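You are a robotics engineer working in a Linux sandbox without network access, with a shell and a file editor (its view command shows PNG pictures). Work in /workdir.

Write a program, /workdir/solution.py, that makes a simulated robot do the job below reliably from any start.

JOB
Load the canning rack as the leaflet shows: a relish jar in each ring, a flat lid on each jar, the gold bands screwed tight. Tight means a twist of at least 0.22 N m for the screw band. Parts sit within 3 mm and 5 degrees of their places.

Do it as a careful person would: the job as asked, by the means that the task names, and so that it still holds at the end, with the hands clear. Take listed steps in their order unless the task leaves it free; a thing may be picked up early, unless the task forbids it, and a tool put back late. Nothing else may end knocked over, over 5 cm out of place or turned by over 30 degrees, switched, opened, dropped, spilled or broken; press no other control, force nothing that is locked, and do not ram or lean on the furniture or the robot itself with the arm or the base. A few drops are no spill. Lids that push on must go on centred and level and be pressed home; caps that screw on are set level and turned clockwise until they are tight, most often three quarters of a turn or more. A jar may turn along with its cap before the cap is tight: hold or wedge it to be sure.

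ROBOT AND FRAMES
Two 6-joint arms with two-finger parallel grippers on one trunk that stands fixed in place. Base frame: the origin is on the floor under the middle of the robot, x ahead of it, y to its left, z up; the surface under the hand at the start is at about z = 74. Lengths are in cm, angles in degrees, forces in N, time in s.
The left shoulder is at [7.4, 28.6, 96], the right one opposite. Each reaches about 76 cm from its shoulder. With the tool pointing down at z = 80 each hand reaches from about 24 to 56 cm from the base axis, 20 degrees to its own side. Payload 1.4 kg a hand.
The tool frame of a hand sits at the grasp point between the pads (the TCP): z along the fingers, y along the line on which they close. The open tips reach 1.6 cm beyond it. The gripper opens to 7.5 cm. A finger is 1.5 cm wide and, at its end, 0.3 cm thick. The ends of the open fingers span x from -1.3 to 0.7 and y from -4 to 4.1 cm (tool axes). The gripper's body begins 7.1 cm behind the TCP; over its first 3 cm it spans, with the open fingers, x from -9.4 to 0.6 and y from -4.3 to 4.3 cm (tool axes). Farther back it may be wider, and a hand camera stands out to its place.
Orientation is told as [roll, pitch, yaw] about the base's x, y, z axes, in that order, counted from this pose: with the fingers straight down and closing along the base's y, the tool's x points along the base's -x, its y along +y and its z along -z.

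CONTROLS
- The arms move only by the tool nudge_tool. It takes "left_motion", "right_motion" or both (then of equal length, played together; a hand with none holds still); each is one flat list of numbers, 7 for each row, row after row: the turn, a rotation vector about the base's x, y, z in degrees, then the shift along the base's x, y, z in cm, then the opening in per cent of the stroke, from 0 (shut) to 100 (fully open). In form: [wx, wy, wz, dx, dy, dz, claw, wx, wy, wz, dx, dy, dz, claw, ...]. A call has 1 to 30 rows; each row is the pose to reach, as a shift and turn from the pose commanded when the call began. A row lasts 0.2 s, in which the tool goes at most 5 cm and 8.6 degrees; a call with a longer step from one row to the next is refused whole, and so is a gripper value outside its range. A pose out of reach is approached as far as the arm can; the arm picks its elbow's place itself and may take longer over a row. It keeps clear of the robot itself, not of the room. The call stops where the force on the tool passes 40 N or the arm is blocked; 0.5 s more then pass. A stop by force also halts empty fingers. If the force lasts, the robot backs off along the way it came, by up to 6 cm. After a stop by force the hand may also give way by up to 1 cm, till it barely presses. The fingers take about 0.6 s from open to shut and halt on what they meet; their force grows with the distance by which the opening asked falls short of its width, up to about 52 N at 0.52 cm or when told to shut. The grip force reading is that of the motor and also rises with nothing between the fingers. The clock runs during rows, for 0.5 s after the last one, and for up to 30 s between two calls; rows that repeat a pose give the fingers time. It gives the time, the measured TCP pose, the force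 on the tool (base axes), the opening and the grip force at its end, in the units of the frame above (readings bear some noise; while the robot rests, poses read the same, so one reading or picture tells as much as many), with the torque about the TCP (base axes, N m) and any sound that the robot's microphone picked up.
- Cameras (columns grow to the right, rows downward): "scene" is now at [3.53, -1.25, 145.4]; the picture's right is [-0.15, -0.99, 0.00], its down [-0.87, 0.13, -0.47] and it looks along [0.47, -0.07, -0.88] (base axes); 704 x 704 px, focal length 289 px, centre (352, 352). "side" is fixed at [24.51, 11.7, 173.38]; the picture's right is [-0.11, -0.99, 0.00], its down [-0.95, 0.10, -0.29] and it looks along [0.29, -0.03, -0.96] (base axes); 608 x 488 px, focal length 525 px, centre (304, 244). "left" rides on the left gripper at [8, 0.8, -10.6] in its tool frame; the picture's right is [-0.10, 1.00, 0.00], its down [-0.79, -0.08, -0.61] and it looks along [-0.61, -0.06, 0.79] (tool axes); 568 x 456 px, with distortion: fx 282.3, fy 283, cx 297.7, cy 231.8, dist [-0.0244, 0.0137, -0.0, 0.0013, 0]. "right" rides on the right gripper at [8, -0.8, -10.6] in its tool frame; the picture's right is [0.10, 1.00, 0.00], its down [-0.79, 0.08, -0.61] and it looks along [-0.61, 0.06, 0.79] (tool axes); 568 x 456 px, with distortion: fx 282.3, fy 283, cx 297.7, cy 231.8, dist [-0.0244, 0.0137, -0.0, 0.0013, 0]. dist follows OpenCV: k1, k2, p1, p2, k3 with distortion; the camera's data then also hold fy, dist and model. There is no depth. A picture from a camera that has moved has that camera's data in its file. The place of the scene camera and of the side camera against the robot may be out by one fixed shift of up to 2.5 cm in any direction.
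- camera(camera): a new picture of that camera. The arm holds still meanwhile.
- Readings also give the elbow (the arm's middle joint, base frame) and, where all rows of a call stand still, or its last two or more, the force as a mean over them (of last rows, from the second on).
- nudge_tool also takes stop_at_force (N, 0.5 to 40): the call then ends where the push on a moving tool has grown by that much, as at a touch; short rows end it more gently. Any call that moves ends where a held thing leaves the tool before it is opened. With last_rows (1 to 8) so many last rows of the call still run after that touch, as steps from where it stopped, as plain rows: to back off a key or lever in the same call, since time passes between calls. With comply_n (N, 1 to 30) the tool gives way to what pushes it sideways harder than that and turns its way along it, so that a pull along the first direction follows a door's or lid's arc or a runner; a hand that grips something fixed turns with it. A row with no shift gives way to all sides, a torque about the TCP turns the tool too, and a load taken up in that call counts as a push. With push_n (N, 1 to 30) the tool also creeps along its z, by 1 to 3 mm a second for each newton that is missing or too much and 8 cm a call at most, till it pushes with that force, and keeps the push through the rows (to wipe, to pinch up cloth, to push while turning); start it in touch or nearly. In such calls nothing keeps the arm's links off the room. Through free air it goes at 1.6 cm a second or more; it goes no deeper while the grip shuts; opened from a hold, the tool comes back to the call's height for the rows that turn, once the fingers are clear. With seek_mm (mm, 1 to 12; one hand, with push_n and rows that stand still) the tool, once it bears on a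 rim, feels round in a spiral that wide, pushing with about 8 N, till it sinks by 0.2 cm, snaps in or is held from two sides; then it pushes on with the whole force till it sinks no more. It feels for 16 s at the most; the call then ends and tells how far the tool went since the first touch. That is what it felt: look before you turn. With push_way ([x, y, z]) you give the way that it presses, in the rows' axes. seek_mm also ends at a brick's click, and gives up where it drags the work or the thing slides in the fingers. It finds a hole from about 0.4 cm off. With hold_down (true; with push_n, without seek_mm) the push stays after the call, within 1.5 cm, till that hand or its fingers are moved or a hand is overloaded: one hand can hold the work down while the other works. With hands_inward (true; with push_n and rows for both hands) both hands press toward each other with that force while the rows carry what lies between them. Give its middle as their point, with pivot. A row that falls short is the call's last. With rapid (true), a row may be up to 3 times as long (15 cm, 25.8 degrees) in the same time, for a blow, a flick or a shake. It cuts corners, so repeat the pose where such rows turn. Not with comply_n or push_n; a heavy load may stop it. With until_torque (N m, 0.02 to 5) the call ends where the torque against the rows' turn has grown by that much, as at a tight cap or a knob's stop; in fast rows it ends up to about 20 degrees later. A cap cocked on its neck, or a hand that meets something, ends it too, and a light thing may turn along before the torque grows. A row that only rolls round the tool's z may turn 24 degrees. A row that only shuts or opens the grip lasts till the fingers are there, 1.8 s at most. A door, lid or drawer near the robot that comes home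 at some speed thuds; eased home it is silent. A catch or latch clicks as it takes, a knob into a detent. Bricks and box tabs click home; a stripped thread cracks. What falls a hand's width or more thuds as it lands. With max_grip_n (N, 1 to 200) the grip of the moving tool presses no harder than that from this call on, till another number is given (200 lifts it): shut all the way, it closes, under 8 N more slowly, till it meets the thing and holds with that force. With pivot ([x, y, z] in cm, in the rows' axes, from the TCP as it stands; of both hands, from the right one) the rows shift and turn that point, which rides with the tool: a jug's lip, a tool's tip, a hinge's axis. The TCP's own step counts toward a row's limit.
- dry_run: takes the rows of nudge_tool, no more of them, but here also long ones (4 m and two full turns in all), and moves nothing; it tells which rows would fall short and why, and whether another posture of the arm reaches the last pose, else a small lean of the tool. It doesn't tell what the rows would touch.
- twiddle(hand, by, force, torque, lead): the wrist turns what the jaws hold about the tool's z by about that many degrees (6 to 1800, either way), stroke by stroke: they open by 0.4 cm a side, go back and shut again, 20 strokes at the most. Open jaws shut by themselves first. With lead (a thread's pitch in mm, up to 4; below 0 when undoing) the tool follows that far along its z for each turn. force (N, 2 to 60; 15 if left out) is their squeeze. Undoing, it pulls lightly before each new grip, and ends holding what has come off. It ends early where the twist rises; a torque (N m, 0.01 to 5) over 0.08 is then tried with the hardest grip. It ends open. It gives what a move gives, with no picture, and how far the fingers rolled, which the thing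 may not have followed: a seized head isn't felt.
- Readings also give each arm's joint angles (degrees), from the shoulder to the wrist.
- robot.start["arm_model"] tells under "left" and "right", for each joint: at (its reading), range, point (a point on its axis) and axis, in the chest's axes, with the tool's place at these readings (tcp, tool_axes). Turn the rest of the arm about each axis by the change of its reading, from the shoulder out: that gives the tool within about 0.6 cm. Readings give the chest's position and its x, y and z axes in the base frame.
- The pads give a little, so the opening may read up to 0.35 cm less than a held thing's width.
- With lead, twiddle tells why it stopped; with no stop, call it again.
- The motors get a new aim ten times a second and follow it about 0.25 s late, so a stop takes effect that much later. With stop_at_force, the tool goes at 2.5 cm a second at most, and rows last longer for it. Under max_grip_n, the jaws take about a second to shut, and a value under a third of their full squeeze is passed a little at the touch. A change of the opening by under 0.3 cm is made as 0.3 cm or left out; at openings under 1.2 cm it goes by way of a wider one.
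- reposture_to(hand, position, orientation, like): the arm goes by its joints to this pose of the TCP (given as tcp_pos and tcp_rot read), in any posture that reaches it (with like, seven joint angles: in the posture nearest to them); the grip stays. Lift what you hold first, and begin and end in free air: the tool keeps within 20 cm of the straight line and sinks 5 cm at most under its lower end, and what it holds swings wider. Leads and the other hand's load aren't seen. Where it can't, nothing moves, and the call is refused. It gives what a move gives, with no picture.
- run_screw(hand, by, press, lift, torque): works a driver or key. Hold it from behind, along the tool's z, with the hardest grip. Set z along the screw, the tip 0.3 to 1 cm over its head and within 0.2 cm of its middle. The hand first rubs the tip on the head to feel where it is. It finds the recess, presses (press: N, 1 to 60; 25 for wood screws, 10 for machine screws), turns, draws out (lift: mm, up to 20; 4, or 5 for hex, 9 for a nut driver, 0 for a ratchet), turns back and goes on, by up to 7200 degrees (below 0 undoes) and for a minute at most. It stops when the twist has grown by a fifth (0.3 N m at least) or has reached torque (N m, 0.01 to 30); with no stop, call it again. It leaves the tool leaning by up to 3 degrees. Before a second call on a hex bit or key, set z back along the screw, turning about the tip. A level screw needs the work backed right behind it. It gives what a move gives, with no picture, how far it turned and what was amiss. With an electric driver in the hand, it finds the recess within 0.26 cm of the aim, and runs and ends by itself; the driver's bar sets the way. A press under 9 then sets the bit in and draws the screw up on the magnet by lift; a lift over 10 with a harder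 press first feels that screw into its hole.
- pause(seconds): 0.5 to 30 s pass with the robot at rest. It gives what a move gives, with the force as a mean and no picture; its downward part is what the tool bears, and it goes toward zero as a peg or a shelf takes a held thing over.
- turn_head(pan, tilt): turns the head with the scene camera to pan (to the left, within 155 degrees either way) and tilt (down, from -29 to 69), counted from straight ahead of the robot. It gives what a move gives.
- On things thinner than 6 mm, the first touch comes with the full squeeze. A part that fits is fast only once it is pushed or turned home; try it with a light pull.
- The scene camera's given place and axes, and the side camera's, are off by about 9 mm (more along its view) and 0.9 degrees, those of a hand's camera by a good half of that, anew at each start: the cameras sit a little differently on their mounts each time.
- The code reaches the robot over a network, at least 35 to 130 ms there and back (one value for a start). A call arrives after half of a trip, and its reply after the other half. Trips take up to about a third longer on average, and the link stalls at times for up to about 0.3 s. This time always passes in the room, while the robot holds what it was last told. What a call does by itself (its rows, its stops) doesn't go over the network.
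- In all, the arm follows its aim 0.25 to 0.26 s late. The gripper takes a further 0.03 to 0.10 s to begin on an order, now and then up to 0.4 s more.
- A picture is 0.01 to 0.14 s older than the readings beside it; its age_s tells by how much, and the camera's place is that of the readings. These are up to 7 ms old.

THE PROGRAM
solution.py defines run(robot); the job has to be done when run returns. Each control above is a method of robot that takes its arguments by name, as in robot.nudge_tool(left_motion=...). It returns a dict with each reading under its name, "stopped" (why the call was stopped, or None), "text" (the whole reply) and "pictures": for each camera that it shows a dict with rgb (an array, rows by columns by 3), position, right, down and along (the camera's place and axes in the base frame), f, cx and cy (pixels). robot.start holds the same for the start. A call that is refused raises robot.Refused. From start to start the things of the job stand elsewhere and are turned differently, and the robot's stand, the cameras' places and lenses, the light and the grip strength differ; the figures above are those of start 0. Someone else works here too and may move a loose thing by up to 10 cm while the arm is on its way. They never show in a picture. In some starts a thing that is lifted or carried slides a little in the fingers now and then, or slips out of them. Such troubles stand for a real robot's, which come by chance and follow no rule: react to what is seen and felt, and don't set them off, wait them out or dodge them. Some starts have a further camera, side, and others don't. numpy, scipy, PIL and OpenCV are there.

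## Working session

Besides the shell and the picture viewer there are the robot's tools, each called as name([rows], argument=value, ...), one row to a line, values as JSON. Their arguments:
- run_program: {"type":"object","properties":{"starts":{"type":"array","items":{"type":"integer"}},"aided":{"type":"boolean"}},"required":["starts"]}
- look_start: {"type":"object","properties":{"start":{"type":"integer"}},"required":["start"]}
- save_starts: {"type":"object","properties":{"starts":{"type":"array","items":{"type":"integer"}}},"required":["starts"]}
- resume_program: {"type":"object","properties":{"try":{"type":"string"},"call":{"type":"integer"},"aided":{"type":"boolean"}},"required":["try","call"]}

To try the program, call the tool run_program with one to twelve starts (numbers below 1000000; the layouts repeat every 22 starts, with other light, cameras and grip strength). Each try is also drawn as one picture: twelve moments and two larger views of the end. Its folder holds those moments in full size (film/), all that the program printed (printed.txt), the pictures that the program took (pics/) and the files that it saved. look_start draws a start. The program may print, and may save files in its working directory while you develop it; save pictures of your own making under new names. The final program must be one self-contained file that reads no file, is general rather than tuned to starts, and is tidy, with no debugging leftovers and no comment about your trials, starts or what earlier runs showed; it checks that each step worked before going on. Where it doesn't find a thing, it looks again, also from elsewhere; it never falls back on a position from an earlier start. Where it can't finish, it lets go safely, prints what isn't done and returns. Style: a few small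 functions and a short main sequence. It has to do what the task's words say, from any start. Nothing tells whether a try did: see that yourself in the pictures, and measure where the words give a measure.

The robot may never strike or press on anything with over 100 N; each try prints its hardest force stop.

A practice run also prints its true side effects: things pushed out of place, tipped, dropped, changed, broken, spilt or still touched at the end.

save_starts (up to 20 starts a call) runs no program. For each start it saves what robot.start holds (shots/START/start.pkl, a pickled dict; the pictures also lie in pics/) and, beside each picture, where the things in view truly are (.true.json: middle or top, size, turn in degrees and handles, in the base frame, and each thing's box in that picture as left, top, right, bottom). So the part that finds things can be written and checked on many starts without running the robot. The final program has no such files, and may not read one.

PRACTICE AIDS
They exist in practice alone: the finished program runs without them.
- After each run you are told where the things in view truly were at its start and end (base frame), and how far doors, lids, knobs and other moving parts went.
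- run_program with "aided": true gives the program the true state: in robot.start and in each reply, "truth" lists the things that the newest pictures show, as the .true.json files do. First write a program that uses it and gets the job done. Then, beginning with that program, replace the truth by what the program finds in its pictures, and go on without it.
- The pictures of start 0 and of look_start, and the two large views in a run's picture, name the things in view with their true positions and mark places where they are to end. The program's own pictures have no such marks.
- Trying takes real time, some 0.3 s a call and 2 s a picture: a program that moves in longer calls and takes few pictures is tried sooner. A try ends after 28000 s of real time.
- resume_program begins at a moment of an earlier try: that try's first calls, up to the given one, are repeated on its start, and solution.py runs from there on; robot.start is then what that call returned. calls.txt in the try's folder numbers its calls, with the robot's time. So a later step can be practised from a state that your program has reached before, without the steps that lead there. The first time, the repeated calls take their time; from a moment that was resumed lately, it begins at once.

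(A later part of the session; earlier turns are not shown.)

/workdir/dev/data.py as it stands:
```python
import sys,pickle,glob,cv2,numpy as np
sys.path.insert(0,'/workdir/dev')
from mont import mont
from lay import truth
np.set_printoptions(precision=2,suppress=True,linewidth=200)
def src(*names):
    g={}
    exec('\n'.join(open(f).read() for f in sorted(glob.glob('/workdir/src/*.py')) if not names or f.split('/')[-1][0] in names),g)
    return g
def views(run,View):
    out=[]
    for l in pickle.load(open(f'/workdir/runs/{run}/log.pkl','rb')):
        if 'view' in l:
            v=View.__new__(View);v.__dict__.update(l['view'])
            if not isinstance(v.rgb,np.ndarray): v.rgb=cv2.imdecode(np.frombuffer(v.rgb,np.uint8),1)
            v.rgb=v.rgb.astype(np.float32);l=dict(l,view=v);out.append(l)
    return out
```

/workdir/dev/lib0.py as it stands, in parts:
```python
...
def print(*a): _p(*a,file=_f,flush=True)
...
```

```bash
cd /workdir; grep -v "^[0-9]* *sight" runs/021_start1/out.txt | sed -n '/NEXT lid/,$p' | cut -c1-260
```

```text
150 NEXT lid [ 25.08 -10.86  76.21] l p20 h-65 c4.1 ring 0
153  note#28  l(25,-10)1.3 l(31,-21)1.7 l(33,-12)1.5 l(23,-19)1.5 [0, 4, 4]
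153  plan l p20 h-65 c4.1 -> l p20 h63 c0.8
156    fit#29 lid moved [0.06 0.17 0.1 ] s1.02 err [-0.89 -0.65  0.07] t0
162    shut w4.96 trim[ 0.19 -0.03  0.04]
166    fit#30 lid moved [-0.03 -0.06  0.01] s0.82 err [ 0.1  -0.7  -0.09] t0
166    fit#30 lid moved [-0.   -0.01  0.  ] s0.82 err [ 0.1  -0.7  -0.09] t0
166    fit#30 jar moved [ 0.18 -0.11  0.  ] s0.58 err [ 0.13 -0.76 -0.06] t0
166    over: held [ 0.36 -0.    1.36] target-ring [ 0.18 -0.11  7.65]
171    low  jar [ 0.24 -0.11  0.  ] y-2 t0 lid [-0.1  0.2  1.2] y28 t1 rack [39. 12.] -88
174    swing 90 miss [-0.08  0.13 -0.19] [0.5  0.3  0.54] tw0.06  jar [ 0.24 -0.11  0.  ] y-3 t0 lid [ 0.1  0.1 -0. ] y28 t0 rack [39. 12.] -88
177    shut w5.02 trim[ 0.15 -0.04  0.14]
180    fit#31 lid moved [ 0.14 -0.08 -0.08] s0.90 err [ 0.17 -0.94 -0.14] t0
180  SEATED  jar [ 0.24 -0.01  0.  ] y-3 t0 lid [ 0.1  0.  -0. ] y28 t0 rack [39. 12.] -88
180 NEXT lid [ 33.2  -12.27  76.21] l p20 h-57 c4.1 ring 1
183  note#32  l(33,-12)1.5 l(31,-21)1.7 l(23,-19)1.6 b(42,-10)1.7 b(45,-19)2.0 [0, 3, 4]
183  plan l p20 h-57 c4.1 -> l p20 h50 c0.8
186    fit#33 lid moved [-0.06  0.04  0.06] s1.02 err [-1.07 -1.11  0.01] t0
192    shut w5.02 trim[-0.    0.06 -0.14]
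196    fit#34 lid moved [0.24 0.23 0.32] s0.71 err [-0.08 -0.68 -0.02] t1
196    fit#34 lid moved [-0.01  0.    0.  ] s0.71 err [-0.09 -0.68 -0.02] t1
196    fit#34 jar moved [ 0.04  0.09 -0.06] s0.56 err [-0.16 -0.75 -0.05] t0
196    over: held [-0.12 -0.03  1.2 ] target-ring [0.04 0.09 7.65]
201    low  jar [0.01 0.04 0.  ] y-6 t0 lid [0.1 0.1 1.2] y7 t1 rack [39. 12.] -88
204    swing 90 miss [-0.03 -0.02 -0.36] [0.25 0.33 0.  ] tw0.03  jar [-0.29  0.14  0.  ] y-7 t0 lid [ 0.8 -0.3  0.1] y5 t7 rack [39. 12.] -88
206    shut w5.06 trim[0.16 0.01 0.14]
209    fit#35 lid moved [ 0.33 -0.35  0.24] s0.76 err [-0.23 -0.9   0.15] t6
209  SEATED  jar [0.01 0.24 0.  ] y-7 t0 lid [ 0.4 -0.4  0.1] y3 t6 rack [39. 12.] -88
209 NEXT lid [ 22.91 -18.85  76.21] l p20 h-71 c4.1 ring 2
212  note#36  l(31,-21)1.7 l(23,-19)1.5 [0, 2, 4]
212  plan l p20 h-71 c4.1 -> l p20 h58 c0.8
218    fit#37 lid moved [-0.04  0.1   0.21] s0.99 err [-1.34 -0.66  0.16] t0
224    shut w4.93 trim[ 0.01  0.05 -0.08]
228    fit#38 lid moved [0.01 0.02 0.02] s0.70 err [-0.07 -1.19  0.03] t0
228    fit#38 lid moved [ 0.  0. -0.] s0.70 err [-0.06 -1.19  0.02] t0
228    fit#38 jar moved [ 0.11  0.01 -0.02] s0.54 err [-0.06 -1.14 -0.02] t0
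228    over: held [ 0.28 -0.    1.38] target-ring [0.11 0.01 7.65]
233    low  jar [ 0.06 -0.09  0.  ] y106 t0 lid [0.  0.2 1. ] y27 t1 rack [39. 12.] -88
236    swing 90 miss [ 0.01  0.1  -0.14] [ 0.42 -0.02  0.2 ] tw0.03  jar [ 0.06 -0.09  0.  ] y106 t0 lid [ 0.  0. -0.] y29 t0 rack [39. 12.] -88
241    shut w5.06 trim[0.15 0.05 0.24]
244    fit#39 lid moved [-0.05  0.01 -0.04] s0.94 err [-0.2  -1.33 -0.04] t0
244  SEATED  jar [0.16 0.11 0.  ] y106 t0 lid [ 0.  0. -0.] y28 t0 rack [39. 12.] -88
244 NEXT lid [ 31.27 -20.72  76.21] l p25 h-64 c4.6 ring 3
247  note#40  l(31,-21)1.7 b(45,-19)2.0 b(42,-10)1.7 [0, 1, 4]
247  plan l p25 h-64 c4.6 -> l p25 h69 c1.1
250    fit#41 lid moved [-0.06  0.12  0.15] s1.00 err [-1.37 -1.03  0.11] t0
256    shut w4.99 trim[0.12 0.03 0.13]
260    fit#42 lid moved [0.1  0.21 0.2 ] s0.78 err [ 0.14 -1.16 -0.03] t1
260    fit#42 lid moved [-0. -0.  0.] s0.78 err [ 0.14 -1.16 -0.03] t1
260    fit#42 jar moved [ 0.07  0.13 -0.03] s0.60 err [ 0.15 -1.06 -0.03] t0
260    over: held [ 0.01 -0.02  1.3 ] target-ring [0.07 0.13 7.65]
265    low  jar [ 0.19 -0.04  0.  ] y152 t0 lid [-0.1  0.4  1.2] y33 t1 rack [39. 12.] -88
268    swing 90 miss [-0.02  0.05  0.06] [0.27 0.06 0.35] tw0.03  jar [ 0.19 -0.04  0.  ] y152 t0 lid [0.1 0.4 0.1] y33 t3 rack [39. 12.] -88
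269    shut w5.06 trim[0.09 0.07 0.18]
272    fit#43 lid moved [ 0.05 -0.04 -0.08] s0.87 err [ 0.2  -1.31 -0.08] t0
272  SEATED  jar [0.19 0.16 0.  ] y152 t0 lid [ 0.  0. -0.] y34 t0 rack [39. 12.] -88
272 NEXT band [ 42.09 -10.41  74.01] l p20 h-28 c0.4 ring 0
275  note#44  b(45,-19)1.9 b(54,-9)2.0 b(42,-10)1.7 [0, 0, 4]
275  plan l p20 h-28 c0.4 -> l p20 h63 c0.8
279    fit#45 band moved [0.08 0.13 0.09] s0.95 err [-0.79 -1.28  0.1 ] t0
283    shut w5.73 trim[ 0.2   0.17 -0.11]
287    fit#46 band moved [-0.02 -0.04  0.01] s0.84 err [ 0.02 -0.88 -0.05] t0
287    fit#46 band moved [-0.01 -0.03  0.4 ] s0.84 err [ 0.03 -0.87 -0.06] t0
287    fit#46 band moved [-0.01 -0.01  0.01] s0.84 err [ 0.02 -0.88 -0.05] t0
287    fit#46 lid moved [-0.04 -0.41 -0.02] s0.32 err [-0.19 -1.15 -0.1 ] t0
287 TROUBLE the lid is not where it should be @ ['load_next', 'seat_band', 'bring_over', 'refit']
288  SETDOWN [45. -6. 74.] -22.709389957361473
294 NEXT band [45. -6. 74.] l p20 h-23 c0.2 ring 0
297  note#47  b(54,-9)2.0 b(45,-6)1.7 b(45,-19)1.9 [0, 0, 4]
297  plan l p20 h-23 c0.2 -> l p20 h63 c0.8
300    fit#48 band moved [0.03 0.17 0.1 ] s0.93 err [-0.64 -1.37  0.1 ] t0
306    shut w5.73 trim[ 0.14  0.17 -0.2 ]
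310    fit#49 band moved [-0.02 -0.05 -0.04] s0.85 err [ 0.08 -0.76 -0.05] t1
310    fit#49 band moved [-0.02 -0.04  0.35] s0.84 err [ 0.08 -0.75 -0.06] t1
310    fit#49 band moved [-0. -0.  0.] s0.85 err [ 0.08 -0.76 -0.05] t1
310    fit#49 lid moved [-0.03 -0.43  0.01] s0.27 err [-0.15 -1.16 -0.04] t0
310 TROUBLE the lid is not where it should be @ ['load_next', 'seat_band', 'bring_over', 'refit']
311  SETDOWN [45. -6. 74.] -22.709389957361473
317 NEXT band [45. -6. 74.] l p20 h-23 c0.2 ring 0
320  note#50  b(45,-19)1.9 b(54,-9)2.0 b(45,-6)1.7 [0, 0, 4]
320  plan l p20 h-23 c0.2 -> l p20 h63 c0.8
325    fit#51 band moved [0.1  0.18 0.11] s0.94 err [-0.6  -1.38  0.1 ] t0
331    shut w5.73 trim[ 0.06  0.16 -0.12]
335    fit#52 band moved [-0.    0.03  0.23] s0.85 err [ 0.06 -0.89  0.  ] t0
335    fit#52 band moved [0.   0.03 0.62] s0.85 err [ 0.07 -0.88 -0.  ] t0
335    fit#52 band moved [-0.   -0.01  0.01] s0.85 err [ 0.06 -0.89  0.01] t0
335    fit#52 lid moved [ 0.02 -0.31  0.  ] s0.43 err [-0.1  -1.07 -0.06] t0
335    over: held [0.38 0.01 1.64] target-ring [ 0.02 -0.31  6.7 ]
340    low  jar [ 0.24 -0.01  0.  ] y-3 t0 lid [ 0.1  0.  -0. ] y28 t0 band [-0.1  0.1  1.7] y3 t0 rack [39. 12.] -88
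342    swing 180 miss [ 0.04  0.02 -0.15] [ 0.03 -0.32  0.54] tw0.01  jar [ 0.14 -0.21  0.  ] y-13 t0 lid [ 0.1  0.  -0. ] y18 t0 band [0.  0.  0.3] y-177 t0 rack [39. 12.] -88
350    shut w5.7 trim[ 0.    0.02 -0.12]
352    swing 180 miss [ 0.02 -0.03 -0.25] [ 0.32 -0.03 -0.3 ] tw0.05  jar [ 0.24 -0.11  0.  ] y-53 t0 lid [ 0.  -0.1 -0. ] y-22 t0 band [0.  0.  0.2] y2 t0 rack [39. 12.] -88
357    shut w5.7 trim[ 0.06 -0.05 -0.13]
359    swing 180 miss [-0.02 -0.09 -0.2 ] [ 0.06 -0.03  0.33] tw0.07  jar [ 0.24 -0.11  0.  ] y-92 t0 lid [-0.1 -0.1 -0. ] y-62 t0 band [0. 0. 0.] y-178 t0 rack [39. 12.] -88
363    shut w5.7 trim[ 0.06 -0.05 -0.13]
365    swing 180 miss [ 0.03  0.01 -0.05] [ 0.1  -0.45  0.29] tw0.04  jar [ 0.24 -0.11  0.  ] y89 t0 lid [ 0.   0.1 -0. ] y120 t0 band [0. 0. 0.] y3 t0 rack [39. 12.] -88
369    fit#53 band moved [-0.03  0.08 -0.03] s0.87 err [-0.02 -0.89 -0.09] t0
369  SEATED  jar [ 0.24 -0.11  0.  ] y89 t0 lid [ 0.   0.1 -0. ] y119 t0 band [0. 0. 0.] y2 t0 rack [39. 12.] -88
369 NEXT band [ 45.42 -18.82  74.  ] r p20 h16 c0.0 ring 1
373  note#54  b(45,-19)1.8 b(54,-9)2.1 [0, 0, 3]
373  plan r p20 h16 c0.0 -> r p20 h142 c0.8
376    fit#55 band moved [ 0.02 -0.15 -0.07] s0.90 err [-1.2  -1.52 -0.08] t0
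382    shut w5.66 trim[ 0.07 -0.07  0.17]
388    fit#56 band moved [-0.07  0.11  0.12] s0.75 err [-0.48 -0.9  -0.05] t0
388    fit#56 band moved [-0.14  0.18  0.43] s0.75 err [-0.55 -0.83 -0.14] t0
388    fit#56 band moved [ 0.04 -0.03  0.04] s0.75 err [-0.51 -0.86 -0.1 ] t0
388    fit#56 lid moved [ 0.39 -0.13  0.02] s0.48 err [-0.51 -0.9  -0.1 ] t6
388    over: held [ 0.28 -0.05  1.84] target-ring [ 0.39 -0.13  6.7 ]
393    low  jar [0.01 0.24 0.  ] y-7 t0 lid [ 0.4 -0.4  0.1] y3 t5 band [ 0.2 -0.4  1.8] y43 t0 rack [39. 12.] -88
395    swing 180 miss [-0.04 -0.04 -0.21] [0.37 0.28 0.57] tw0.06  jar [ 0.21 -0.06  0.  ] y-99 t0 lid [-0.1  0.  -0. ] y-107 t0 band [0.  0.  0.5] y-137 t0 rack [39. 12.] -88
403    shut w5.66 trim[ 0.06 -0.11 -0.16]
405    swing 180 miss [-0.02  0.12 -0.35] [0.16 0.18 0.36] tw0.08  jar [0.21 0.04 0.  ] y-110 t0 lid [ 0.  0. -0.] y-118 t0 band [0.  0.  0.3] y43 t0 rack [39. 12.] -88
409    shut w5.66 trim[ 0.06 -0.11 -0.16]
411    swing 180 miss [-0.04  0.16 -0.41] [0.   0.43 0.25] tw0.05  jar [0.21 0.04 0.  ] y-123 t0 lid [ 0.  0. -0.] y-130 t0 band [0.  0.  0.1] y-137 t0 rack [39. 12.] -88
415    shut w5.66 trim[ 0.06 -0.11 -0.16]
417    swing 180 miss [-0.08  0.21 -0.4 ] [0.62 0.43 0.18] tw0.06  jar [0.21 0.14 0.  ] y121 t0 lid [ 0.  0. -0.] y113 t0 band [0. 0. 0.] y44 t0 rack [39. 12.] -88
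421    fit#57 band moved [-0.01  0.16  0.03] s0.90 err [-0.22 -0.94  0.01] t0
421  SEATED  jar [0.11 0.04 0.  ] y120 t0 lid [ 0.   0.1 -0. ] y113 t0 band [0. 0. 0.] y43 t0 rack [39. 12.] -88
421 NEXT band [53.86 -8.62 74.  ] r p20 h24 c0.0 ring 2
424  note#58  b(54,-9)2.0 b(62,-16)2.4 [0, 0, 2]
424  plan r p20 h24 c0.0 -> r p20 h119 c1.0
428    fit#59 band moved [-0.03 -0.01 -0.12] s0.89 err [-0.84 -1.81 -0.12] t0
431    shut w5.7 trim[ 0.12 -0.05 -0.18]
433    lag [2.79 2.42 0.96] band {'speed': 10, 'rest': 2}
433 TROUBLE something holds the right hand back @ ['load_next', 'seat_band', 'bring_over', 'settle']
Traceback (most recent call last):
  File "solution.py", line 1230, in run
    load_next(head, arms, bench)
    ~~~~~~~~~^^^^^^^^^^^^^^^^^^^
  File "solution.py", line 1108, in load_next
    {"jar": seat_jar, "lid": seat_lid, "band": seat_band}[kind](arm, bench, ring, seat)
    ~~~~~~~~~~~~~~~~~~~~~~~~~~~~~~~~~~~~~~~~~~~~~~~~~~~~~~~~~~~^^^^^^^^^^^^^^^^^^^^^^^^
  File "solution.py", line 1283, in g
    r=f(*a,**k)
  File "solution.py", line 1073, in seat_band
    foot = bring_over(arm, bench, ring, aim(plan.heading, plan.pitch))
  File "solution.py", line 1283, in g
    r=f(*a,**k)
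  File "solution.py", line 1018, in bring_over
    arm.settle(0.15)
    ~~~~~~~~~~^^^^^^
  File "solution.py", line 510, in settle
    raise Trouble(f"something holds the {self.name} hand back")
<run_path>.Trouble: something holds the right hand back

During handling of the above exception, another exception occurred:

Traceback (most recent call last):
  File "solution.py", line 1335, in run
    robot=Spy(robot);_run(robot)
                     ~~~~^^^^^^^
  File "solution.py", line 1238, in run
    back_off(arms, bench)
    ~~~~~~~~^^^^^^^^^^^^^
  File "solution.py", line 1282, in g
    if before: before(*a,**k)
               ~~~~~~^^^^^^^^
  File "solution.py", line 1328, in _back
    if STATE['n']>MAX_TROUBLE: raise SystemError('too much trouble')
                               ^^^^^^^^^^^^^^^^^^^^^^^^^^^^^^^^^^^^^
SystemError: too much trouble
434 END 0 3  jar [ 0.24 -0.11  0.  ] y89 t0 lid [ 0.   0.1 -0. ] y119 t0 band [0. 0. 0.] y2 t0 rack [39. 12.] -88
434 END 1 3  jar [0.11 0.04 0.  ] y120 t0 lid [ 0.   0.1 -0. ] y113 t0 band [0. 0. 0.] y43 t0 rack [39. 12.] -88
434 END 2 2  jar [0.16 0.11 0.  ] y106 t0 lid [ 0.  0. -0.] y28 t0 band [0.2 0.1 2.1] y179 t3 rack [39. 12.] -88
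434 END 3 2  jar [0.19 0.16 0.  ] y152 t0 lid [ 0.  0. -0.] y34 t0 rack [39. 12.] -88
434 real 793
```

```bash
cd /workdir; tail -32 runs/021_start0/out.txt | cut -c1-260; echo; tail -42 runs/021_start13/out.txt | cut -c1-260; grep TROUB runs/021_start13/out.txt
```

```text
Traceback (most recent call last):
  File "solution.py", line 1335, in run
    robot=Spy(robot);_run(robot)
                     ~~~~^^^^^^^
  File "solution.py", line 1238, in run
    back_off(arms, bench)
    ~~~~~~~~^^^^^^^^^^^^^
  File "solution.py", line 1283, in g
    r=f(*a,**k)
  File "solution.py", line 1217, in back_off
    arm.rise(3)
    ~~~~~~~~^^^
  File "solution.py", line 496, in rise
    self.move(self.goal[0] + UP * height, **options)
    ~~~~~~~~~^^^^^^^^^^^^^^^^^^^^^^^^^^^^^^^^^^^^^^^
  File "solution.py", line 493, in move
    self.follow([(point, self.goal[1] if axes is None else axes)], **options)
    ~~~~~~~~~~~^^^^^^^^^^^^^^^^^^^^^^^^^^^^^^^^^^^^^^^^^^^^^^^^^^^^^^^^^^^^^^
  File "solution.py", line 1283, in g
    r=f(*a,**k)
  File "solution.py", line 490, in follow
    self.send(list(zip(rows, Slerp(times, turns)(moments).as_matrix())))
    ~~~~~~~~~^^^^^^^^^^^^^^^^^^^^^^^^^^^^^^^^^^^^^^^^^^^^^^^^^^^^^^^^^^^
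  File "solution.py", line 474, in send
    raise Trouble(f"the {self.name} arm stopped: {self.reply['stopped'] or 'out of reach'}")
<run_path>.Trouble: the right arm stopped: out of reach
182 END 0 1  jar [ 0.05 -0.05  0.  ] y116 t0 rack [57.9  0.5] -138
182 END 1 1  jar [ 0.05 -0.15  0.  ] y-173 t0 rack [57.9  0.5] -138
182 END 2 1  jar [ 0.25 -0.15  0.  ] y52 t0 rack [57.9  0.5] -138
182 END 3 1  jar [-0.05  0.05  0.  ] y-119 t0 lid [-1.  -0.7  4.9] y-92 t1 rack [57.9  0.5] -138
182 real 290

  File "solution.py", line 1283, in g
    r=f(*a,**k)
  File "solution.py", line 1026, in bring_over
    foot[:2] = refit(view, under, foot + UP * SEAT[under], 1.5, 0.1)[:2]
               ~~~~~^^^^^^^^^^^^^^^^^^^^^^^^^^^^^^^^^^^^^^^^^^^^^^^^
  File "solution.py", line 936, in refit
    raise Trouble(f"the {kind} is not where it should be")
<run_path>.Trouble: the lid is not where it should be

During handling of the above exception, another exception occurred:

Traceback (most recent call last):
  File "solution.py", line 1335, in run
    robot=Spy(robot);_run(robot)
                     ~~~~^^^^^^^
  File "solution.py", line 1238, in run
    back_off(arms, bench)
    ~~~~~~~~^^^^^^^^^^^^^
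  File "solution.py", line 1283, in g
    r=f(*a,**k)
  File "solution.py", line 1218, in back_off
    set_down(arm, bench)
    ~~~~~~~~^^^^^^^^^^^^
  File "solution.py", line 998, in set_down
    travel(arm, bench, foot + UP * 1.5 - axes @ held, axes)
    ~~~~~~^^^^^^^^^^^^^^^^^^^^^^^^^^^^^^^^^^^^^^^^^^^^^^^^^
  File "solution.py", line 667, in travel
    arm.follow([*zip(points, turns), (point, axes)], **{"speed": 10 if arm.load else 18, **options})
    ~~~~~~~~~~^^^^^^^^^^^^^^^^^^^^^^^^^^^^^^^^^^^^^^^^^^^^^^^^^^^^^^^^^^^^^^^^^^^^^^^^^^^^^^^^^^^^^^
  File "solution.py", line 1283, in g
    r=f(*a,**k)
  File "solution.py", line 490, in follow
    self.send(list(zip(rows, Slerp(times, turns)(moments).as_matrix())))
    ~~~~~~~~~^^^^^^^^^^^^^^^^^^^^^^^^^^^^^^^^^^^^^^^^^^^^^^^^^^^^^^^^^^^
  File "solution.py", line 474, in send
    raise Trouble(f"the {self.name} arm stopped: {self.reply['stopped'] or 'out of reach'}")
<run_path>.Trouble: the right arm stopped: out of reach
401 END 0 3  jar [0.08 0.28 0.  ] y61 t0 lid [ 0.  -0.1 -0. ] y120 t0 band [0. 0. 0.] y9 t0 rack [37.2  7.6] -3
401 END 1 3  jar [-0.28  0.08  0.  ] y86 t0 lid [ 0.1  0.  -0. ] y-160 t0 band [0. 0. 0.] y-14 t0 rack [37.2  7.6] -3
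401 END 2 2  jar [ 0.12 -0.08  0.  ] y177 t0 lid [-0.1  0.  -0. ] y17 t0 rack [37.2  7.6] -3
401 END 3 2  jar [-0.22 -0.08  0.  ] y-23 t0 lid [-0.1  0.1 -0. ] y-1 t0 rack [37.2  7.6] -3
401 real 747
372 TROUBLE the rack is not where it should be @ ['load_next', 'seat_band', 'bring_over']
398 TROUBLE the lid is not where it should be @ ['load_next', 'seat_band', 'bring_over', 'refit']
```

```bash
cd /workdir; sed -n '/NEXT lid/,$p' runs/021_start0/out.txt | grep -v "^ \|^$\|^Trace" | cut -c1-330 | head -30; echo; sed -n '/NEXT lid/,$p' runs/021_start13/out.txt | grep -v "^ \|^$\|^Trace\|shut\|plan\|note#" | cut -c1-230 | tail -62
```

```text
160 NEXT lid [ 36.36 -12.22  76.21] r p45 h10 c6.0 ring 3
164  note#28  l(35,-12)0.5 l(29,-6)0.4 b(47,-19)1.0 [0, 4, 4]
164  plan r p45 h12 c6.0 -> r p45 h51 c5.0
166    fit#29 lid moved [ 0.17 -0.05 -0.18] s0.81 err [-0.17 -0.46 -0.23] t0
172    shut w4.96 trim[ 0.05  0.01 -0.01]
179    fit#30 lid moved [-0.01  0.04 -0.07] s0.70 err [ 0.9  -0.46  0.2 ] t1
179    fit#30 lid moved [-0.  0. -0.] s0.70 err [ 0.9  -0.46  0.2 ] t1
179    sight#30 False err [ 0.01 -0.97  0.07] -1.2
179    fit#30 jar moved [0.75 0.65 0.15] s0.40 err [ 0.81 -0.51  0.22] t0
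179    over: held [0.39 0.03 1.42] target-ring [0.75 0.65 7.65]
180    !! None right hand out of reach, approached as far as the arm can: row 1 (row 1: the arm is stretched; short by 0.4 cm and 0.0 degrees)
180 TROUBLE the right arm stopped: out of reach @ ['load_next', 'seat_lid', 'lower', 'follow', 'send']
181    !! None right hand out of reach, approached as far as the arm can: row 2 (row 2: the arm is stretched; short by 1.1 cm and 0.0 degrees)
<run_path>.Trouble: the right arm stopped: out of reach
During handling of the above exception, another exception occurred:
<run_path>.Trouble: the right arm stopped: out of reach
182 END 0 1  jar [ 0.05 -0.05  0.  ] y116 t0 rack [57.9  0.5] -138
182 END 1 1  jar [ 0.05 -0.15  0.  ] y-173 t0 rack [57.9  0.5] -138
182 END 2 1  jar [ 0.25 -0.15  0.  ] y52 t0 rack [57.9  0.5] -138
182 END 3 1  jar [-0.05  0.05  0.  ] y-119 t0 lid [-1.  -0.7  4.9] y-92 t1 rack [57.9  0.5] -138
182 real 290

233    fit#39 jar moved [0.49 0.35 0.02] s0.39 err [ 1.05 -0.52  0.01] t0
233    over: held [0.13 0.07 1.33] target-ring [0.49 0.35 7.65]
238    low  jar [ 0.08 -0.18  0.  ] y-15 t0 lid [0.5 0.8 1.1] y15 t1 rack [37.3  7.5] -3
241    swing 90 miss [-0.08 -0.01 -0.31] [0.25 0.2  0.35] tw0.04  jar [-0.22  0.22  0.  ] y-14 t0 lid [0.8 0.4 0.1] y16 t8 rack [37.3  7.5] -3
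249    fit#40 lid moved [-0.39 -0.43 -0.01] s0.95 err [ 0.56 -1.26 -0.02] t0
249  SEATED  jar [0.18 0.22 0.  ] y-12 t0 lid [ 0.  -0.1 -0. ] y16 t0 rack [37.3  7.5] -3
249 NEXT band [ 46.67 -12.4   74.  ] l p30 h-36 c0.7 ring 0
256    fit#42 band moved [-0.08 -0.01  0.  ] s0.94 err [-0.08 -1.7   0.01] t0
266    fit#43 band moved [-0.05  0.06  0.17] s0.78 err [ 0.84 -1.09  0.09] t0
266    fit#43 band moved [-0.04  0.07  0.56] s0.78 err [ 0.85 -1.08  0.08] t0
266    fit#43 band moved [-0. -0.  0.] s0.78 err [ 0.84 -1.1   0.09] t0
266    sight#43 False err [ 0.79 -0.91 -0.01] -1.8
266    fit#43 lid moved [0.12 0.13 0.04] s0.78 err [ 0.87 -1.12  0.03] t0
266    over: held [0.5  0.08 1.66] target-ring [0.12 0.13 6.7 ]
271    low  jar [0.18 0.18 0.  ] y-29 t0 lid [ 0.  0. -0.] y30 t0 band [0.1 0.1 1.5] y10 t1 rack [37.3  7.5] -3
273    swing 180 miss [-0.11 -0.1  -0.23] [-0.06  0.15  0.24] tw0.04  jar [0.08 0.28 0.  ] y-42 t0 lid [ 0.1  0.  -0. ] y18 t0 band [0.  0.  0.3] y-170 t0 rack [37.3  7.5] -3
281    swing 180 miss [-0.26 -0.3  -0.27] [-0.02  0.5   0.22] tw-0.01  jar [0.08 0.28 0.  ] y-78 t1 lid [ 0.1  0.1 -0. ] y-18 t1 band [0.1 0.  0.2] y9 t1 rack [37.3  7.5] -3
289    swing 180 miss [-0.25 -0.35 -0.28] [0.03 0.57 0.07] tw0.08  jar [0.18 0.28 0.  ] y-120 t1 lid [ 0.  0. -0.] y-61 t1 band [0. 0. 0.] y-171 t1 rack [37.3  7.5] -3
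299    swing 180 miss [-0.24 -0.13 -0.26] [-0.32  0.01 -0.23] tw-0.03  jar [0.08 0.38 0.  ] y60 t1 lid [ 0.  -0.1 -0. ] y120 t1 band [0. 0. 0.] y9 t1 rack [37.3  7.5] -3
303    fit#44 band moved [-0.23 -0.17 -0.04] s0.87 err [ 0.74 -1.39 -0.05] t0
303  SEATED  jar [0.08 0.28 0.  ] y60 t0 lid [-0.1  0.  -0. ] y120 t0 band [0. 0. 0.] y8 t0 rack [37.3  7.5] -3
303 NEXT band [ 48.48 -22.99  74.  ] r p20 h9 c0.0 ring 1
311    fit#46 band moved [-0.08 -0.07  0.04] s0.90 err [-0.65 -1.71  0.05] t0
321    fit#47 band moved [ 0.13 -0.01  0.13] s0.81 err [ 0.89 -0.87  0.01] t0
321    fit#47 band moved [0.11 0.   0.5 ] s0.81 err [ 0.87 -0.85 -0.01] t0
321    fit#47 band moved [ 0.01 -0.    0.  ] s0.81 err [ 0.89 -0.87  0.02] t0
321    sight#47 True err [ 0.54 -0.96 -0.09] -1.8
321    fit#47 lid moved [0.22 0.13 0.01] s0.59 err [ 0.8  -0.86 -0.08] t0
321    over: held [ 0.53 -0.08  1.69] target-ring [0.22 0.13 6.7 ]
326    low  jar [0.12 0.18 0.  ] y-120 t0 lid [ 0.  0. -0.] y18 t0 band [-0.3  0.3  2.1] y-95 t0 rack [37.3  7.5] -3
328    swing 160 miss [-0.22 -0.06 -0.07] [0.14 0.62 0.35] tw0.07  jar [0.02 0.28 0.  ] y-165 t0 lid [-0.1  0.  -0. ] y-51 t0 band [-0.1  0.   0.4] y105 t0 rack [37.3  7.5] -3
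337    swing 160 miss [ 0.16 -0.08 -0.26] [-0.19  0.32  0.11] tw0.07  jar [-0.08  0.28  0.  ] y177 t0 lid [ 0.  0. -0.] y-69 t0 band [0.  0.  0.3] y-55 t0 rack [37.3  7.5] -3
345    swing 160 miss [-0.15 -0.24 -0.54] [-0.26  1.35  0.21] tw0.05  jar [-0.28  0.08  0.  ] y142 t1 lid [ 0.   0.1 -0. ] y-105 t1 band [0.  0.1 0.2] y145 t1 rack [37.3  7.5] -3
351    swing 160 miss [-0.17 -0.14 -0.22] [-0.12  0.96  0.42] tw0.07  jar [-0.28  0.18  0.  ] y86 t1 lid [ 0.1  0.  -0. ] y-160 t1 band [0. 0. 0.] y-14 t1 rack [37.3  7.5] -3
355    fit#48 band moved [-0.3  -0.11 -0.02] s0.93 err [ 0.9  -0.96 -0.11] t0
355  SEATED  jar [-0.28  0.18  0.  ] y86 t0 lid [ 0.1  0.  -0. ] y-160 t0 band [0. 0. 0.] y-14 t0 rack [37.3  7.5] -3
355 NEXT band [ 62.23 -21.13  74.  ] r p25 h9 c0.2 ring 2
362    fit#50 band moved [-0.15  0.01  0.06] s0.90 err [-0.4  -2.36  0.06] t0
372    fit#51 band moved [-0.02  0.07  0.13] s0.78 err [ 0.49 -1.01  0.  ] t1
372    fit#51 band moved [-0.04  0.08  0.52] s0.78 err [ 0.47 -0.99 -0.01] t1
372    fit#51 band moved [ 0. -0.  0.] s0.78 err [ 0.49 -1.01  0.01] t1
372    sight#51 True err [-2.32 -0.83 -0.07] -2.1
372 TROUBLE the rack is not where it should be @ ['load_next', 'seat_band', 'bring_over']
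373  SETDOWN [51.  0. 74.] 53.690067525979785
382 NEXT band [51.  0. 74.] r p20 h54 c0.2 ring 2
388    fit#53 band moved [ 0.22 -0.36  0.06] s0.88 err [ 0.56 -1.94  0.06] t0
398    fit#54 band moved [-0.11  0.13  0.01] s0.77 err [ 0.49 -0.95  0.08] t0
398    fit#54 band moved [-0.13  0.14  0.4 ] s0.77 err [ 0.48 -0.94  0.07] t0
398    fit#54 band moved [ 0.01 -0.    0.01] s0.77 err [ 0.49 -0.95  0.08] t0
398    sight#54 True err [-2.3  -0.89 -0.11] -1.7
398    fit#54 lid moved [0.29 1.4  0.02] s0.20 err [-2.17  0.74 -0.09] t0
398 TROUBLE the lid is not where it should be @ ['load_next', 'seat_band', 'bring_over', 'refit']
399  SETDOWN [24. 21. 74.] 70.5599651718238
400    !! None right hand out of reach, approached as far as the arm can: row 15 (row 15: the arm would meet the robot's body; short by 1.7 cm and 0.0 degrees)
<run_path>.Trouble: the lid is not where it should be
During handling of the above exception, another exception occurred:
<run_path>.Trouble: the right arm stopped: out of reach
401 END 0 3  jar [0.08 0.28 0.  ] y61 t0 lid [ 0.  -0.1 -0. ] y120 t0 band [0. 0. 0.] y9 t0 rack [37.2  7.6] -3
401 END 1 3  jar [-0.28  0.08  0.  ] y86 t0 lid [ 0.1  0.  -0. ] y-160 t0 band [0. 0. 0.] y-14 t0 rack [37.2  7.6] -3
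401 END 2 2  jar [ 0.12 -0.08  0.  ] y177 t0 lid [-0.1  0.  -0. ] y17 t0 rack [37.2  7.6] -3
401 END 3 2  jar [-0.22 -0.08  0.  ] y-23 t0 lid [-0.1  0.1 -0. ] y-1 t0 rack [37.2  7.6] -3
401 real 747
```

```bash
cd /workdir/dev; python3 ov.py full 021_start1 34 35 46 52 56 42 57 53
```

```text
(no output)
```

View /workdir/view/a.png

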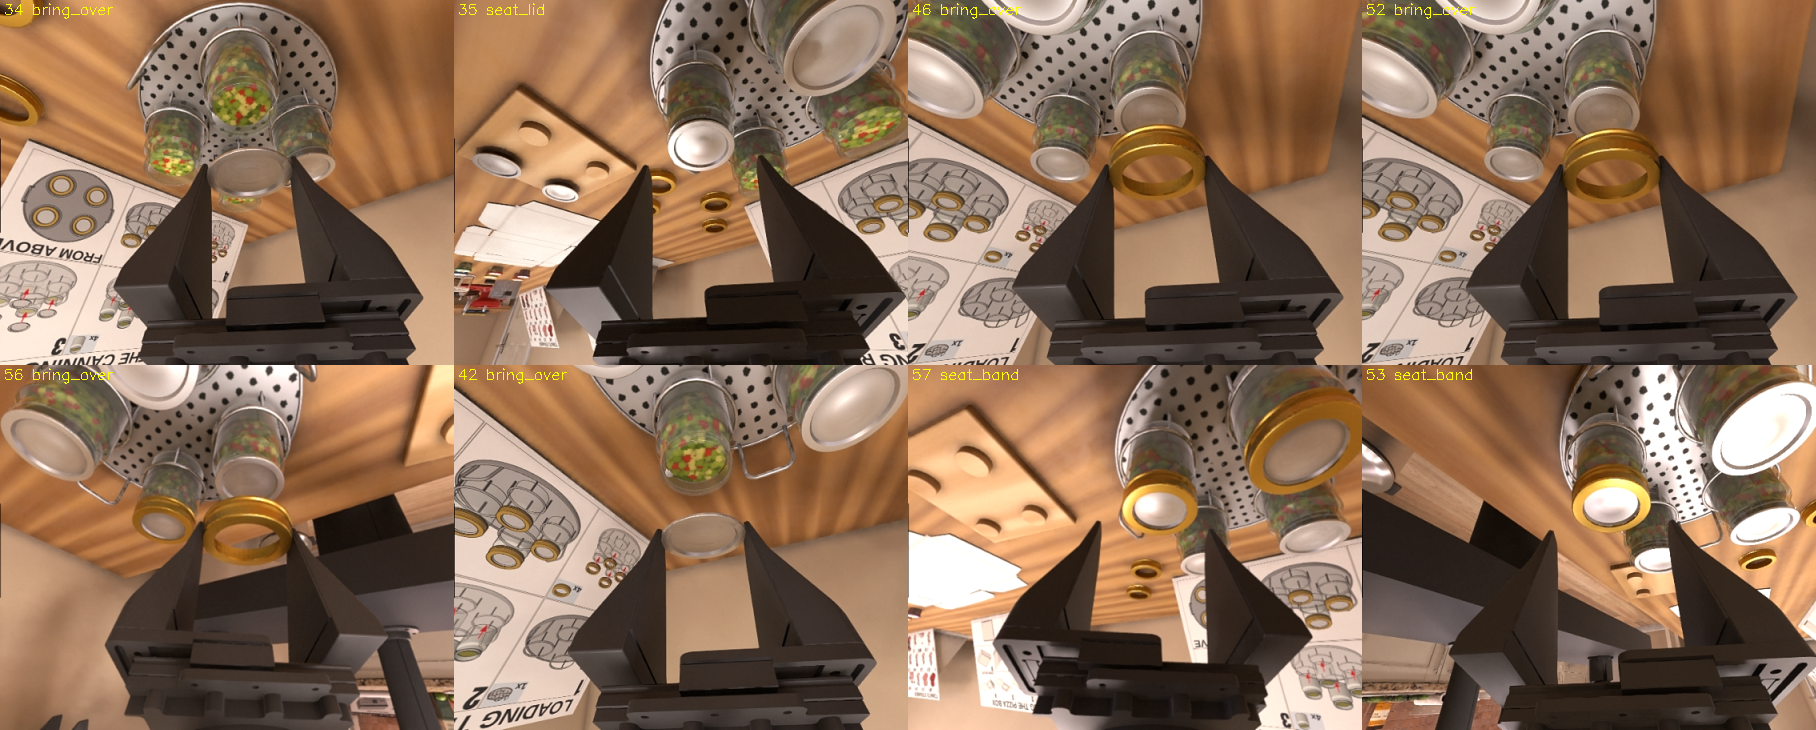

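View /workdir/runs/021_start1/film.png

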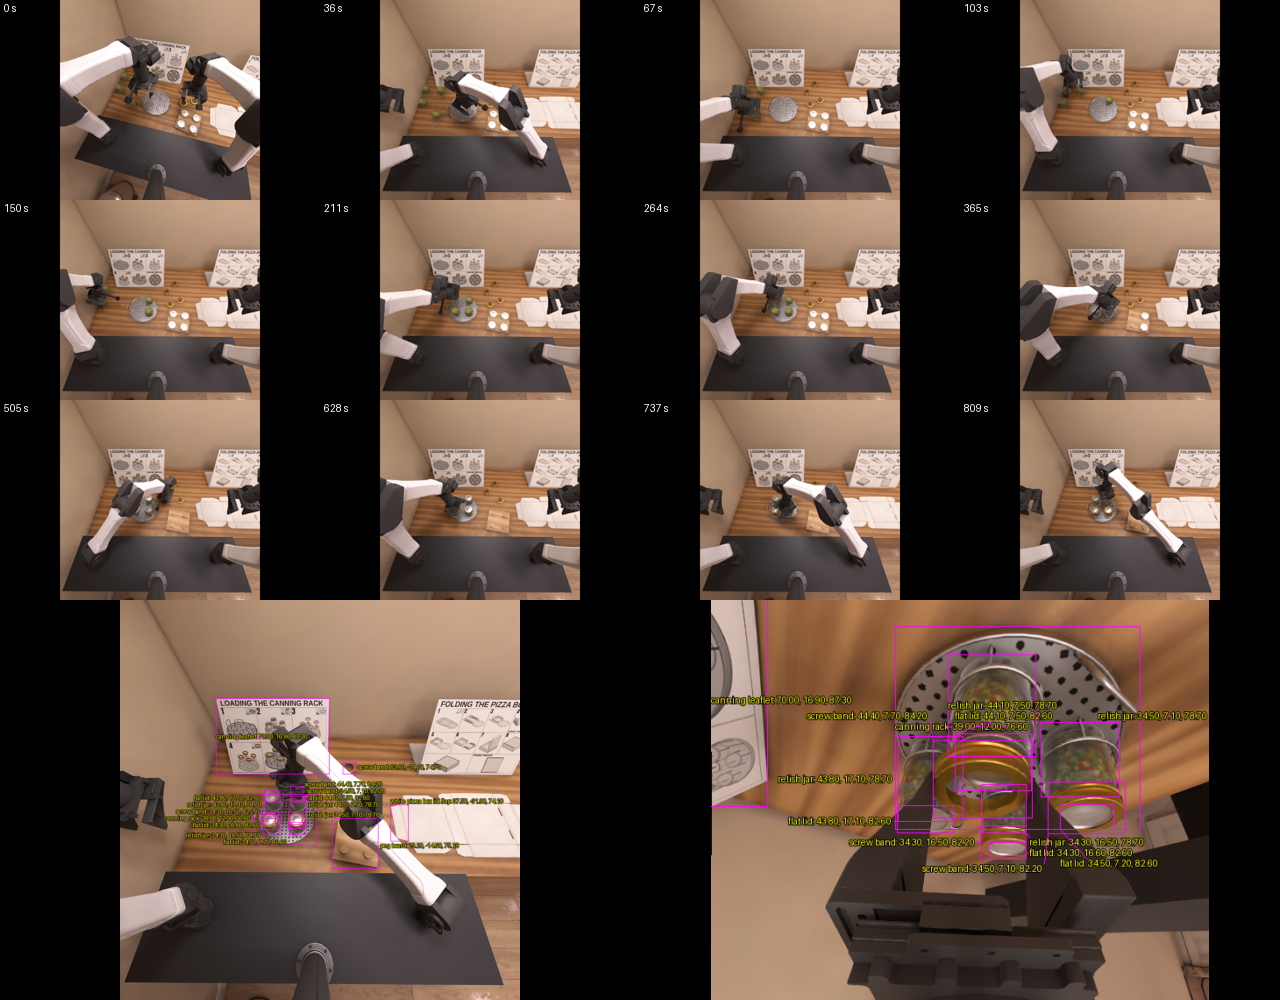

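```bash
cd /workdir; tail -5 runs/021_start1/calls.txt | cut -c1-900; ls runs/021_start1 runs/021_start1/film; cat dev/t16.py dev/sim.py dev/lay.py
```

```text
430 801.3 s nudge_tool
431 803.5 s nudge_tool
432 805.2 s nudge_tool
433 809.3 s nudge_tool
434 809.4 s camera
runs/021_start1:
calls.txt
film
film.png
lags.pkl
log.pkl
out.txt
pics
printed.txt
solution.py

runs/021_start1/film:
00_0s.png
01_36s.png
02_67s.png
03_103s.png
04_150s.png
05_211s.png
06_264s.png
07_365s.png
08_505s.png
09_628s.png
10_737s.png
11_809s.png
from sim import *
for s in map(int,sys.argv[1:]):
    arms,b=setup(s);b.held=[3]*4;b.loose={k:[] for k in KINDS};o='';t0=time.time();home=b.centre,b.yaw
    def slide(c,y):
        global b,o
        p,end,R=way_to_slide(arms,route_to(b,c,y));b=R[-1];o+=f'[{ps(p)} e{end} -> {b.centre[0]:.0f},{b.centre[1]:.0f},{b.yaw:.0f}] '
    try:
      for n in range(16):
        rings=[r for r in range(4) if b.held[r]<4]
        if not rings: break
        W={r:way_to_tighten(arms,b,r) for r in rings};r=min(W,key=lambda r:W[r][0].cost)
        if W[r][0].cost<10: b.held[r]=4;o+=f'{r}:{W[r][0].cost:.1f} '
        else: slide(*place_to_tighten(arms,b,max(rings,key=lambda r:sum(span(b.ring(r),a.shoulder) for a in arms))))
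      for n in range(3):
        if span(b.centre,home[0])>2 or abs(wrap(b.yaw-home[1]))>10: slide(*home)
    except Trouble as e: o+=str(e)
    print(s,f'{home[0][0]:.0f},{home[0][1]:.0f},{home[1]:.0f}',len(b.pegs),o,round(time.time()-t0,1))
from data import *
import time
globals().update(src())
NAMES={'jar':'relish jar','lid':'flat lid','band':'screw band','rack':'canning rack'}
class R: pass
def bench_of(s,r):
    c=np.array([*r['centre'][:2],PLATE]);fs=sorted(glob.glob(f'/workdir/runs/*_start{s}/log.pkl'));fs=[f for f in fs if f.split('/')[-2]>='016']
    v=views(fs[0].split('/')[-2],View)[0]['view'] if fs else View(pickle.load(open(f'/workdir/shots/{s}/start.pkl','rb'))['pictures']['scene'])
    v.point=v.point+c-(lambda C:C[presence(v,'rack',C).argmax()])(grid(c,8,.5));b=Bench(v,c,r['yaw'])
    if not fs: b.paper[:]=b.standing[:]=False;b.paper[0,0]=b.standing[0,0]=True
    return b
def setup(s):
    r=R();r.start=pickle.load(open(f'/workdir/shots/{s}/start.pkl','rb'));arms=[Arm(r,'left'),Arm(r,'right')]
    T=truth(s)+(truth(s+22) if s<18 else []);r=[t for t in T if t['name']=='canning rack'][0];b=bench_of(s,r)
    for t in T:
        for k in KINDS:
            f=np.array(t['centre'])-UP*SIZE[k][1]/2
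            if t['name']==NAMES[k] and all(np.linalg.norm(f-g)>2 for g in b.loose[k]) and t['tilt']<10: b.loose[k].append(f)
        if t['name']=='canning rack': b.centre=np.array([*t['centre'][:2],PLATE]);b.yaw=t['yaw']
    b.pegs=list(b.loose['lid']);b.map_room()
    return arms,b
def ps(p): return f'{p.arm.name[0]}{"N" if p.grip is NECK else ""} p{p.pitch} h{p.heading:.0f} c{p.cost:.1f}'
if __name__=='__main__':
  for s in map(int,sys.argv[1:]):
    arms,b=setup(s);t0=time.time();print('==',s,[len(v) for v in b.loose.values()])
    for kind in KINDS:
        out=''
        while b.loose[kind]:
            try: i,p,ring=next_move(arms,b,kind)
            except Trouble as e: out+=str(e);b.held=[KINDS.index(kind)+1]*4;b.loose[kind]=[];break
            f=b.loose[kind].pop(i)
            if ring is None or (p.arm,p.grip,p.pitch) not in ways_to_seat([p.arm],b,kind,ring):
                p.arm.goal=f,None;spot,h=free_spot(b,kind,p);b.loose[kind].append(spot);out+=f'RELAY {ps(p)} {f[:2]}->{spot[:2]} | '
            else:
                q=ways_to_seat([p.arm],b,kind,ring)[p.arm,p.grip,p.pitch];b.held[ring]+=1;out+=f'{ps(p)} -> h{q.heading:.0f} c{q.cost:.1f} | '
        b.held=[KINDS.index(kind)+1]*4
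        print('  ',kind,out)
    print('   time',round(time.time()-t0))
import pickle, json, glob, numpy as np
def truth(s):
    T=[]
    for f in glob.glob(f'/workdir/shots/{s}/pics/*.true.json'):
        for t in json.load(open(f))['things']:
            if not any(u['name']==t['name'] and np.allclose(u['centre'],t['centre'],atol=.3) for u in T): T.append(t)
    return T
if __name__=='__main__':
  for s in range(24):
    st=pickle.load(open(f'/workdir/shots/{s}/start.pkl','rb'))
    T=truth(s)
    print('==',s,list(st['pictures']),st['left_tcp_pos'],st['right_tcp_pos'],st['head pan, tilt'], st['pictures']['scene']['position'])
    for n in sorted(set(t['name'] for t in T)):
        L=[t for t in T if t['name']==n]
        print('  ',n,L[0].get('size'),[t['centre'] for t in L],L[0].get('yaw'))
```

```bash
cd /workdir; python3 - <<'E'
import pickle,numpy as np
np.set_printoptions(precision=2,suppress=True,linewidth=200)
for l in pickle.load(open('runs/021_start1/lags.pkl','rb'))[-8:]: print(l)
E
ls runs/021_start1/pics | tail -4; tail -c 600 runs/021_start1/pics/$(ls runs/021_start1/pics | grep scene.json | tail -1)
```

```text
('right', None, array([34.14,  6.12, 83.38]), array([-0.08,  0.21, -0.4 ]), array([ 0.06, -0.11, -0.16, -0.23,  0.07, -0.19]), {'speed': 15, 'press': 5}, [-1.9, -2.8, 3.5])
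('right', None, array([34.14,  6.12, 83.38]), array([ 0.  ,  0.21, -0.28]), array([ 0.06, -0.11, -0.16, -0.23,  0.07, -0.19]), {}, [-0.9, -0.9, 0.9])
('right', None, array([32.93,  7.07, 87.61]), array([ 0.03, -0.21, -0.69]), array([ 0.06, -0.11, -0.16, -0.23,  0.07, -0.19]), {'speed': 6, 'rest': 3}, [0.4, -0.8, -1.5])
('right', None, array([52.17, -7.91, 85.32]), array([-0.05,  0.17,  0.13]), array([0., 0., 0., 0., 0., 0.]), {'speed': 18, 'rest': 3}, [-3.7, -2.0, -0.4])
('right', None, array([52.51, -9.31, 80.12]), array([0.12, 0.17, 0.37]), array([0., 0., 0., 0., 0., 0.]), {'speed': 18, 'rest': 2}, [-0.7, 0.0, 1.2])
('right', None, array([53.89, -8.69, 75.78]), array([-0.12, -0.04,  0.07]), array([ 0.03, -0.08, -0.14, -0.07,  0.23,  0.04]), {'speed': 4, 'rest': 2}, [-2.0, -0.3, 0.3])
('right', 'band', array([53.89, -8.69, 77.28]), array([-0.22, -0.11, -0.86]), array([ 0.12, -0.05, -0.18, -0.04,  0.04, -0.02]), {'speed': 5}, [0.1, 0.6, -0.7])
('right', 'band', array([43.55,  5.89, 88.38]), array([2.79, 2.42, 0.96]), array([0., 0., 0., 0., 0., 0.]), {'speed': 10, 'rest': 2}, [-7.6, -7.1, -3.4])
479_right.json
479_right.png
485_scene.json
485_scene.png
{"position": [3.97, 0.0, 145.69], "right": [0.0006, -1.0, 0.0], "down": [-0.8656, -0.0005, -0.5008], "along": [0.5008, 0.0003, -0.8656], "f": 351.7, "cx": 352.0, "cy": 352.0, "age_s": 0.044}
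```

```bash
cd /workdir; cat > solution.py <<'E'
import numpy as np, itertools, pickle
def run(robot):
    print(robot.start['text'])
    print(robot.pause(seconds=2)['text'])
    r=robot.camera(camera='right');p=r['pictures']['right'];print({k:v for k,v in p.items() if k!='rgb'})
    print([ (t['name'],t['centre']) for t in r['truth'] if 'band' in t['name']])
E
```

```text
(no output)
```

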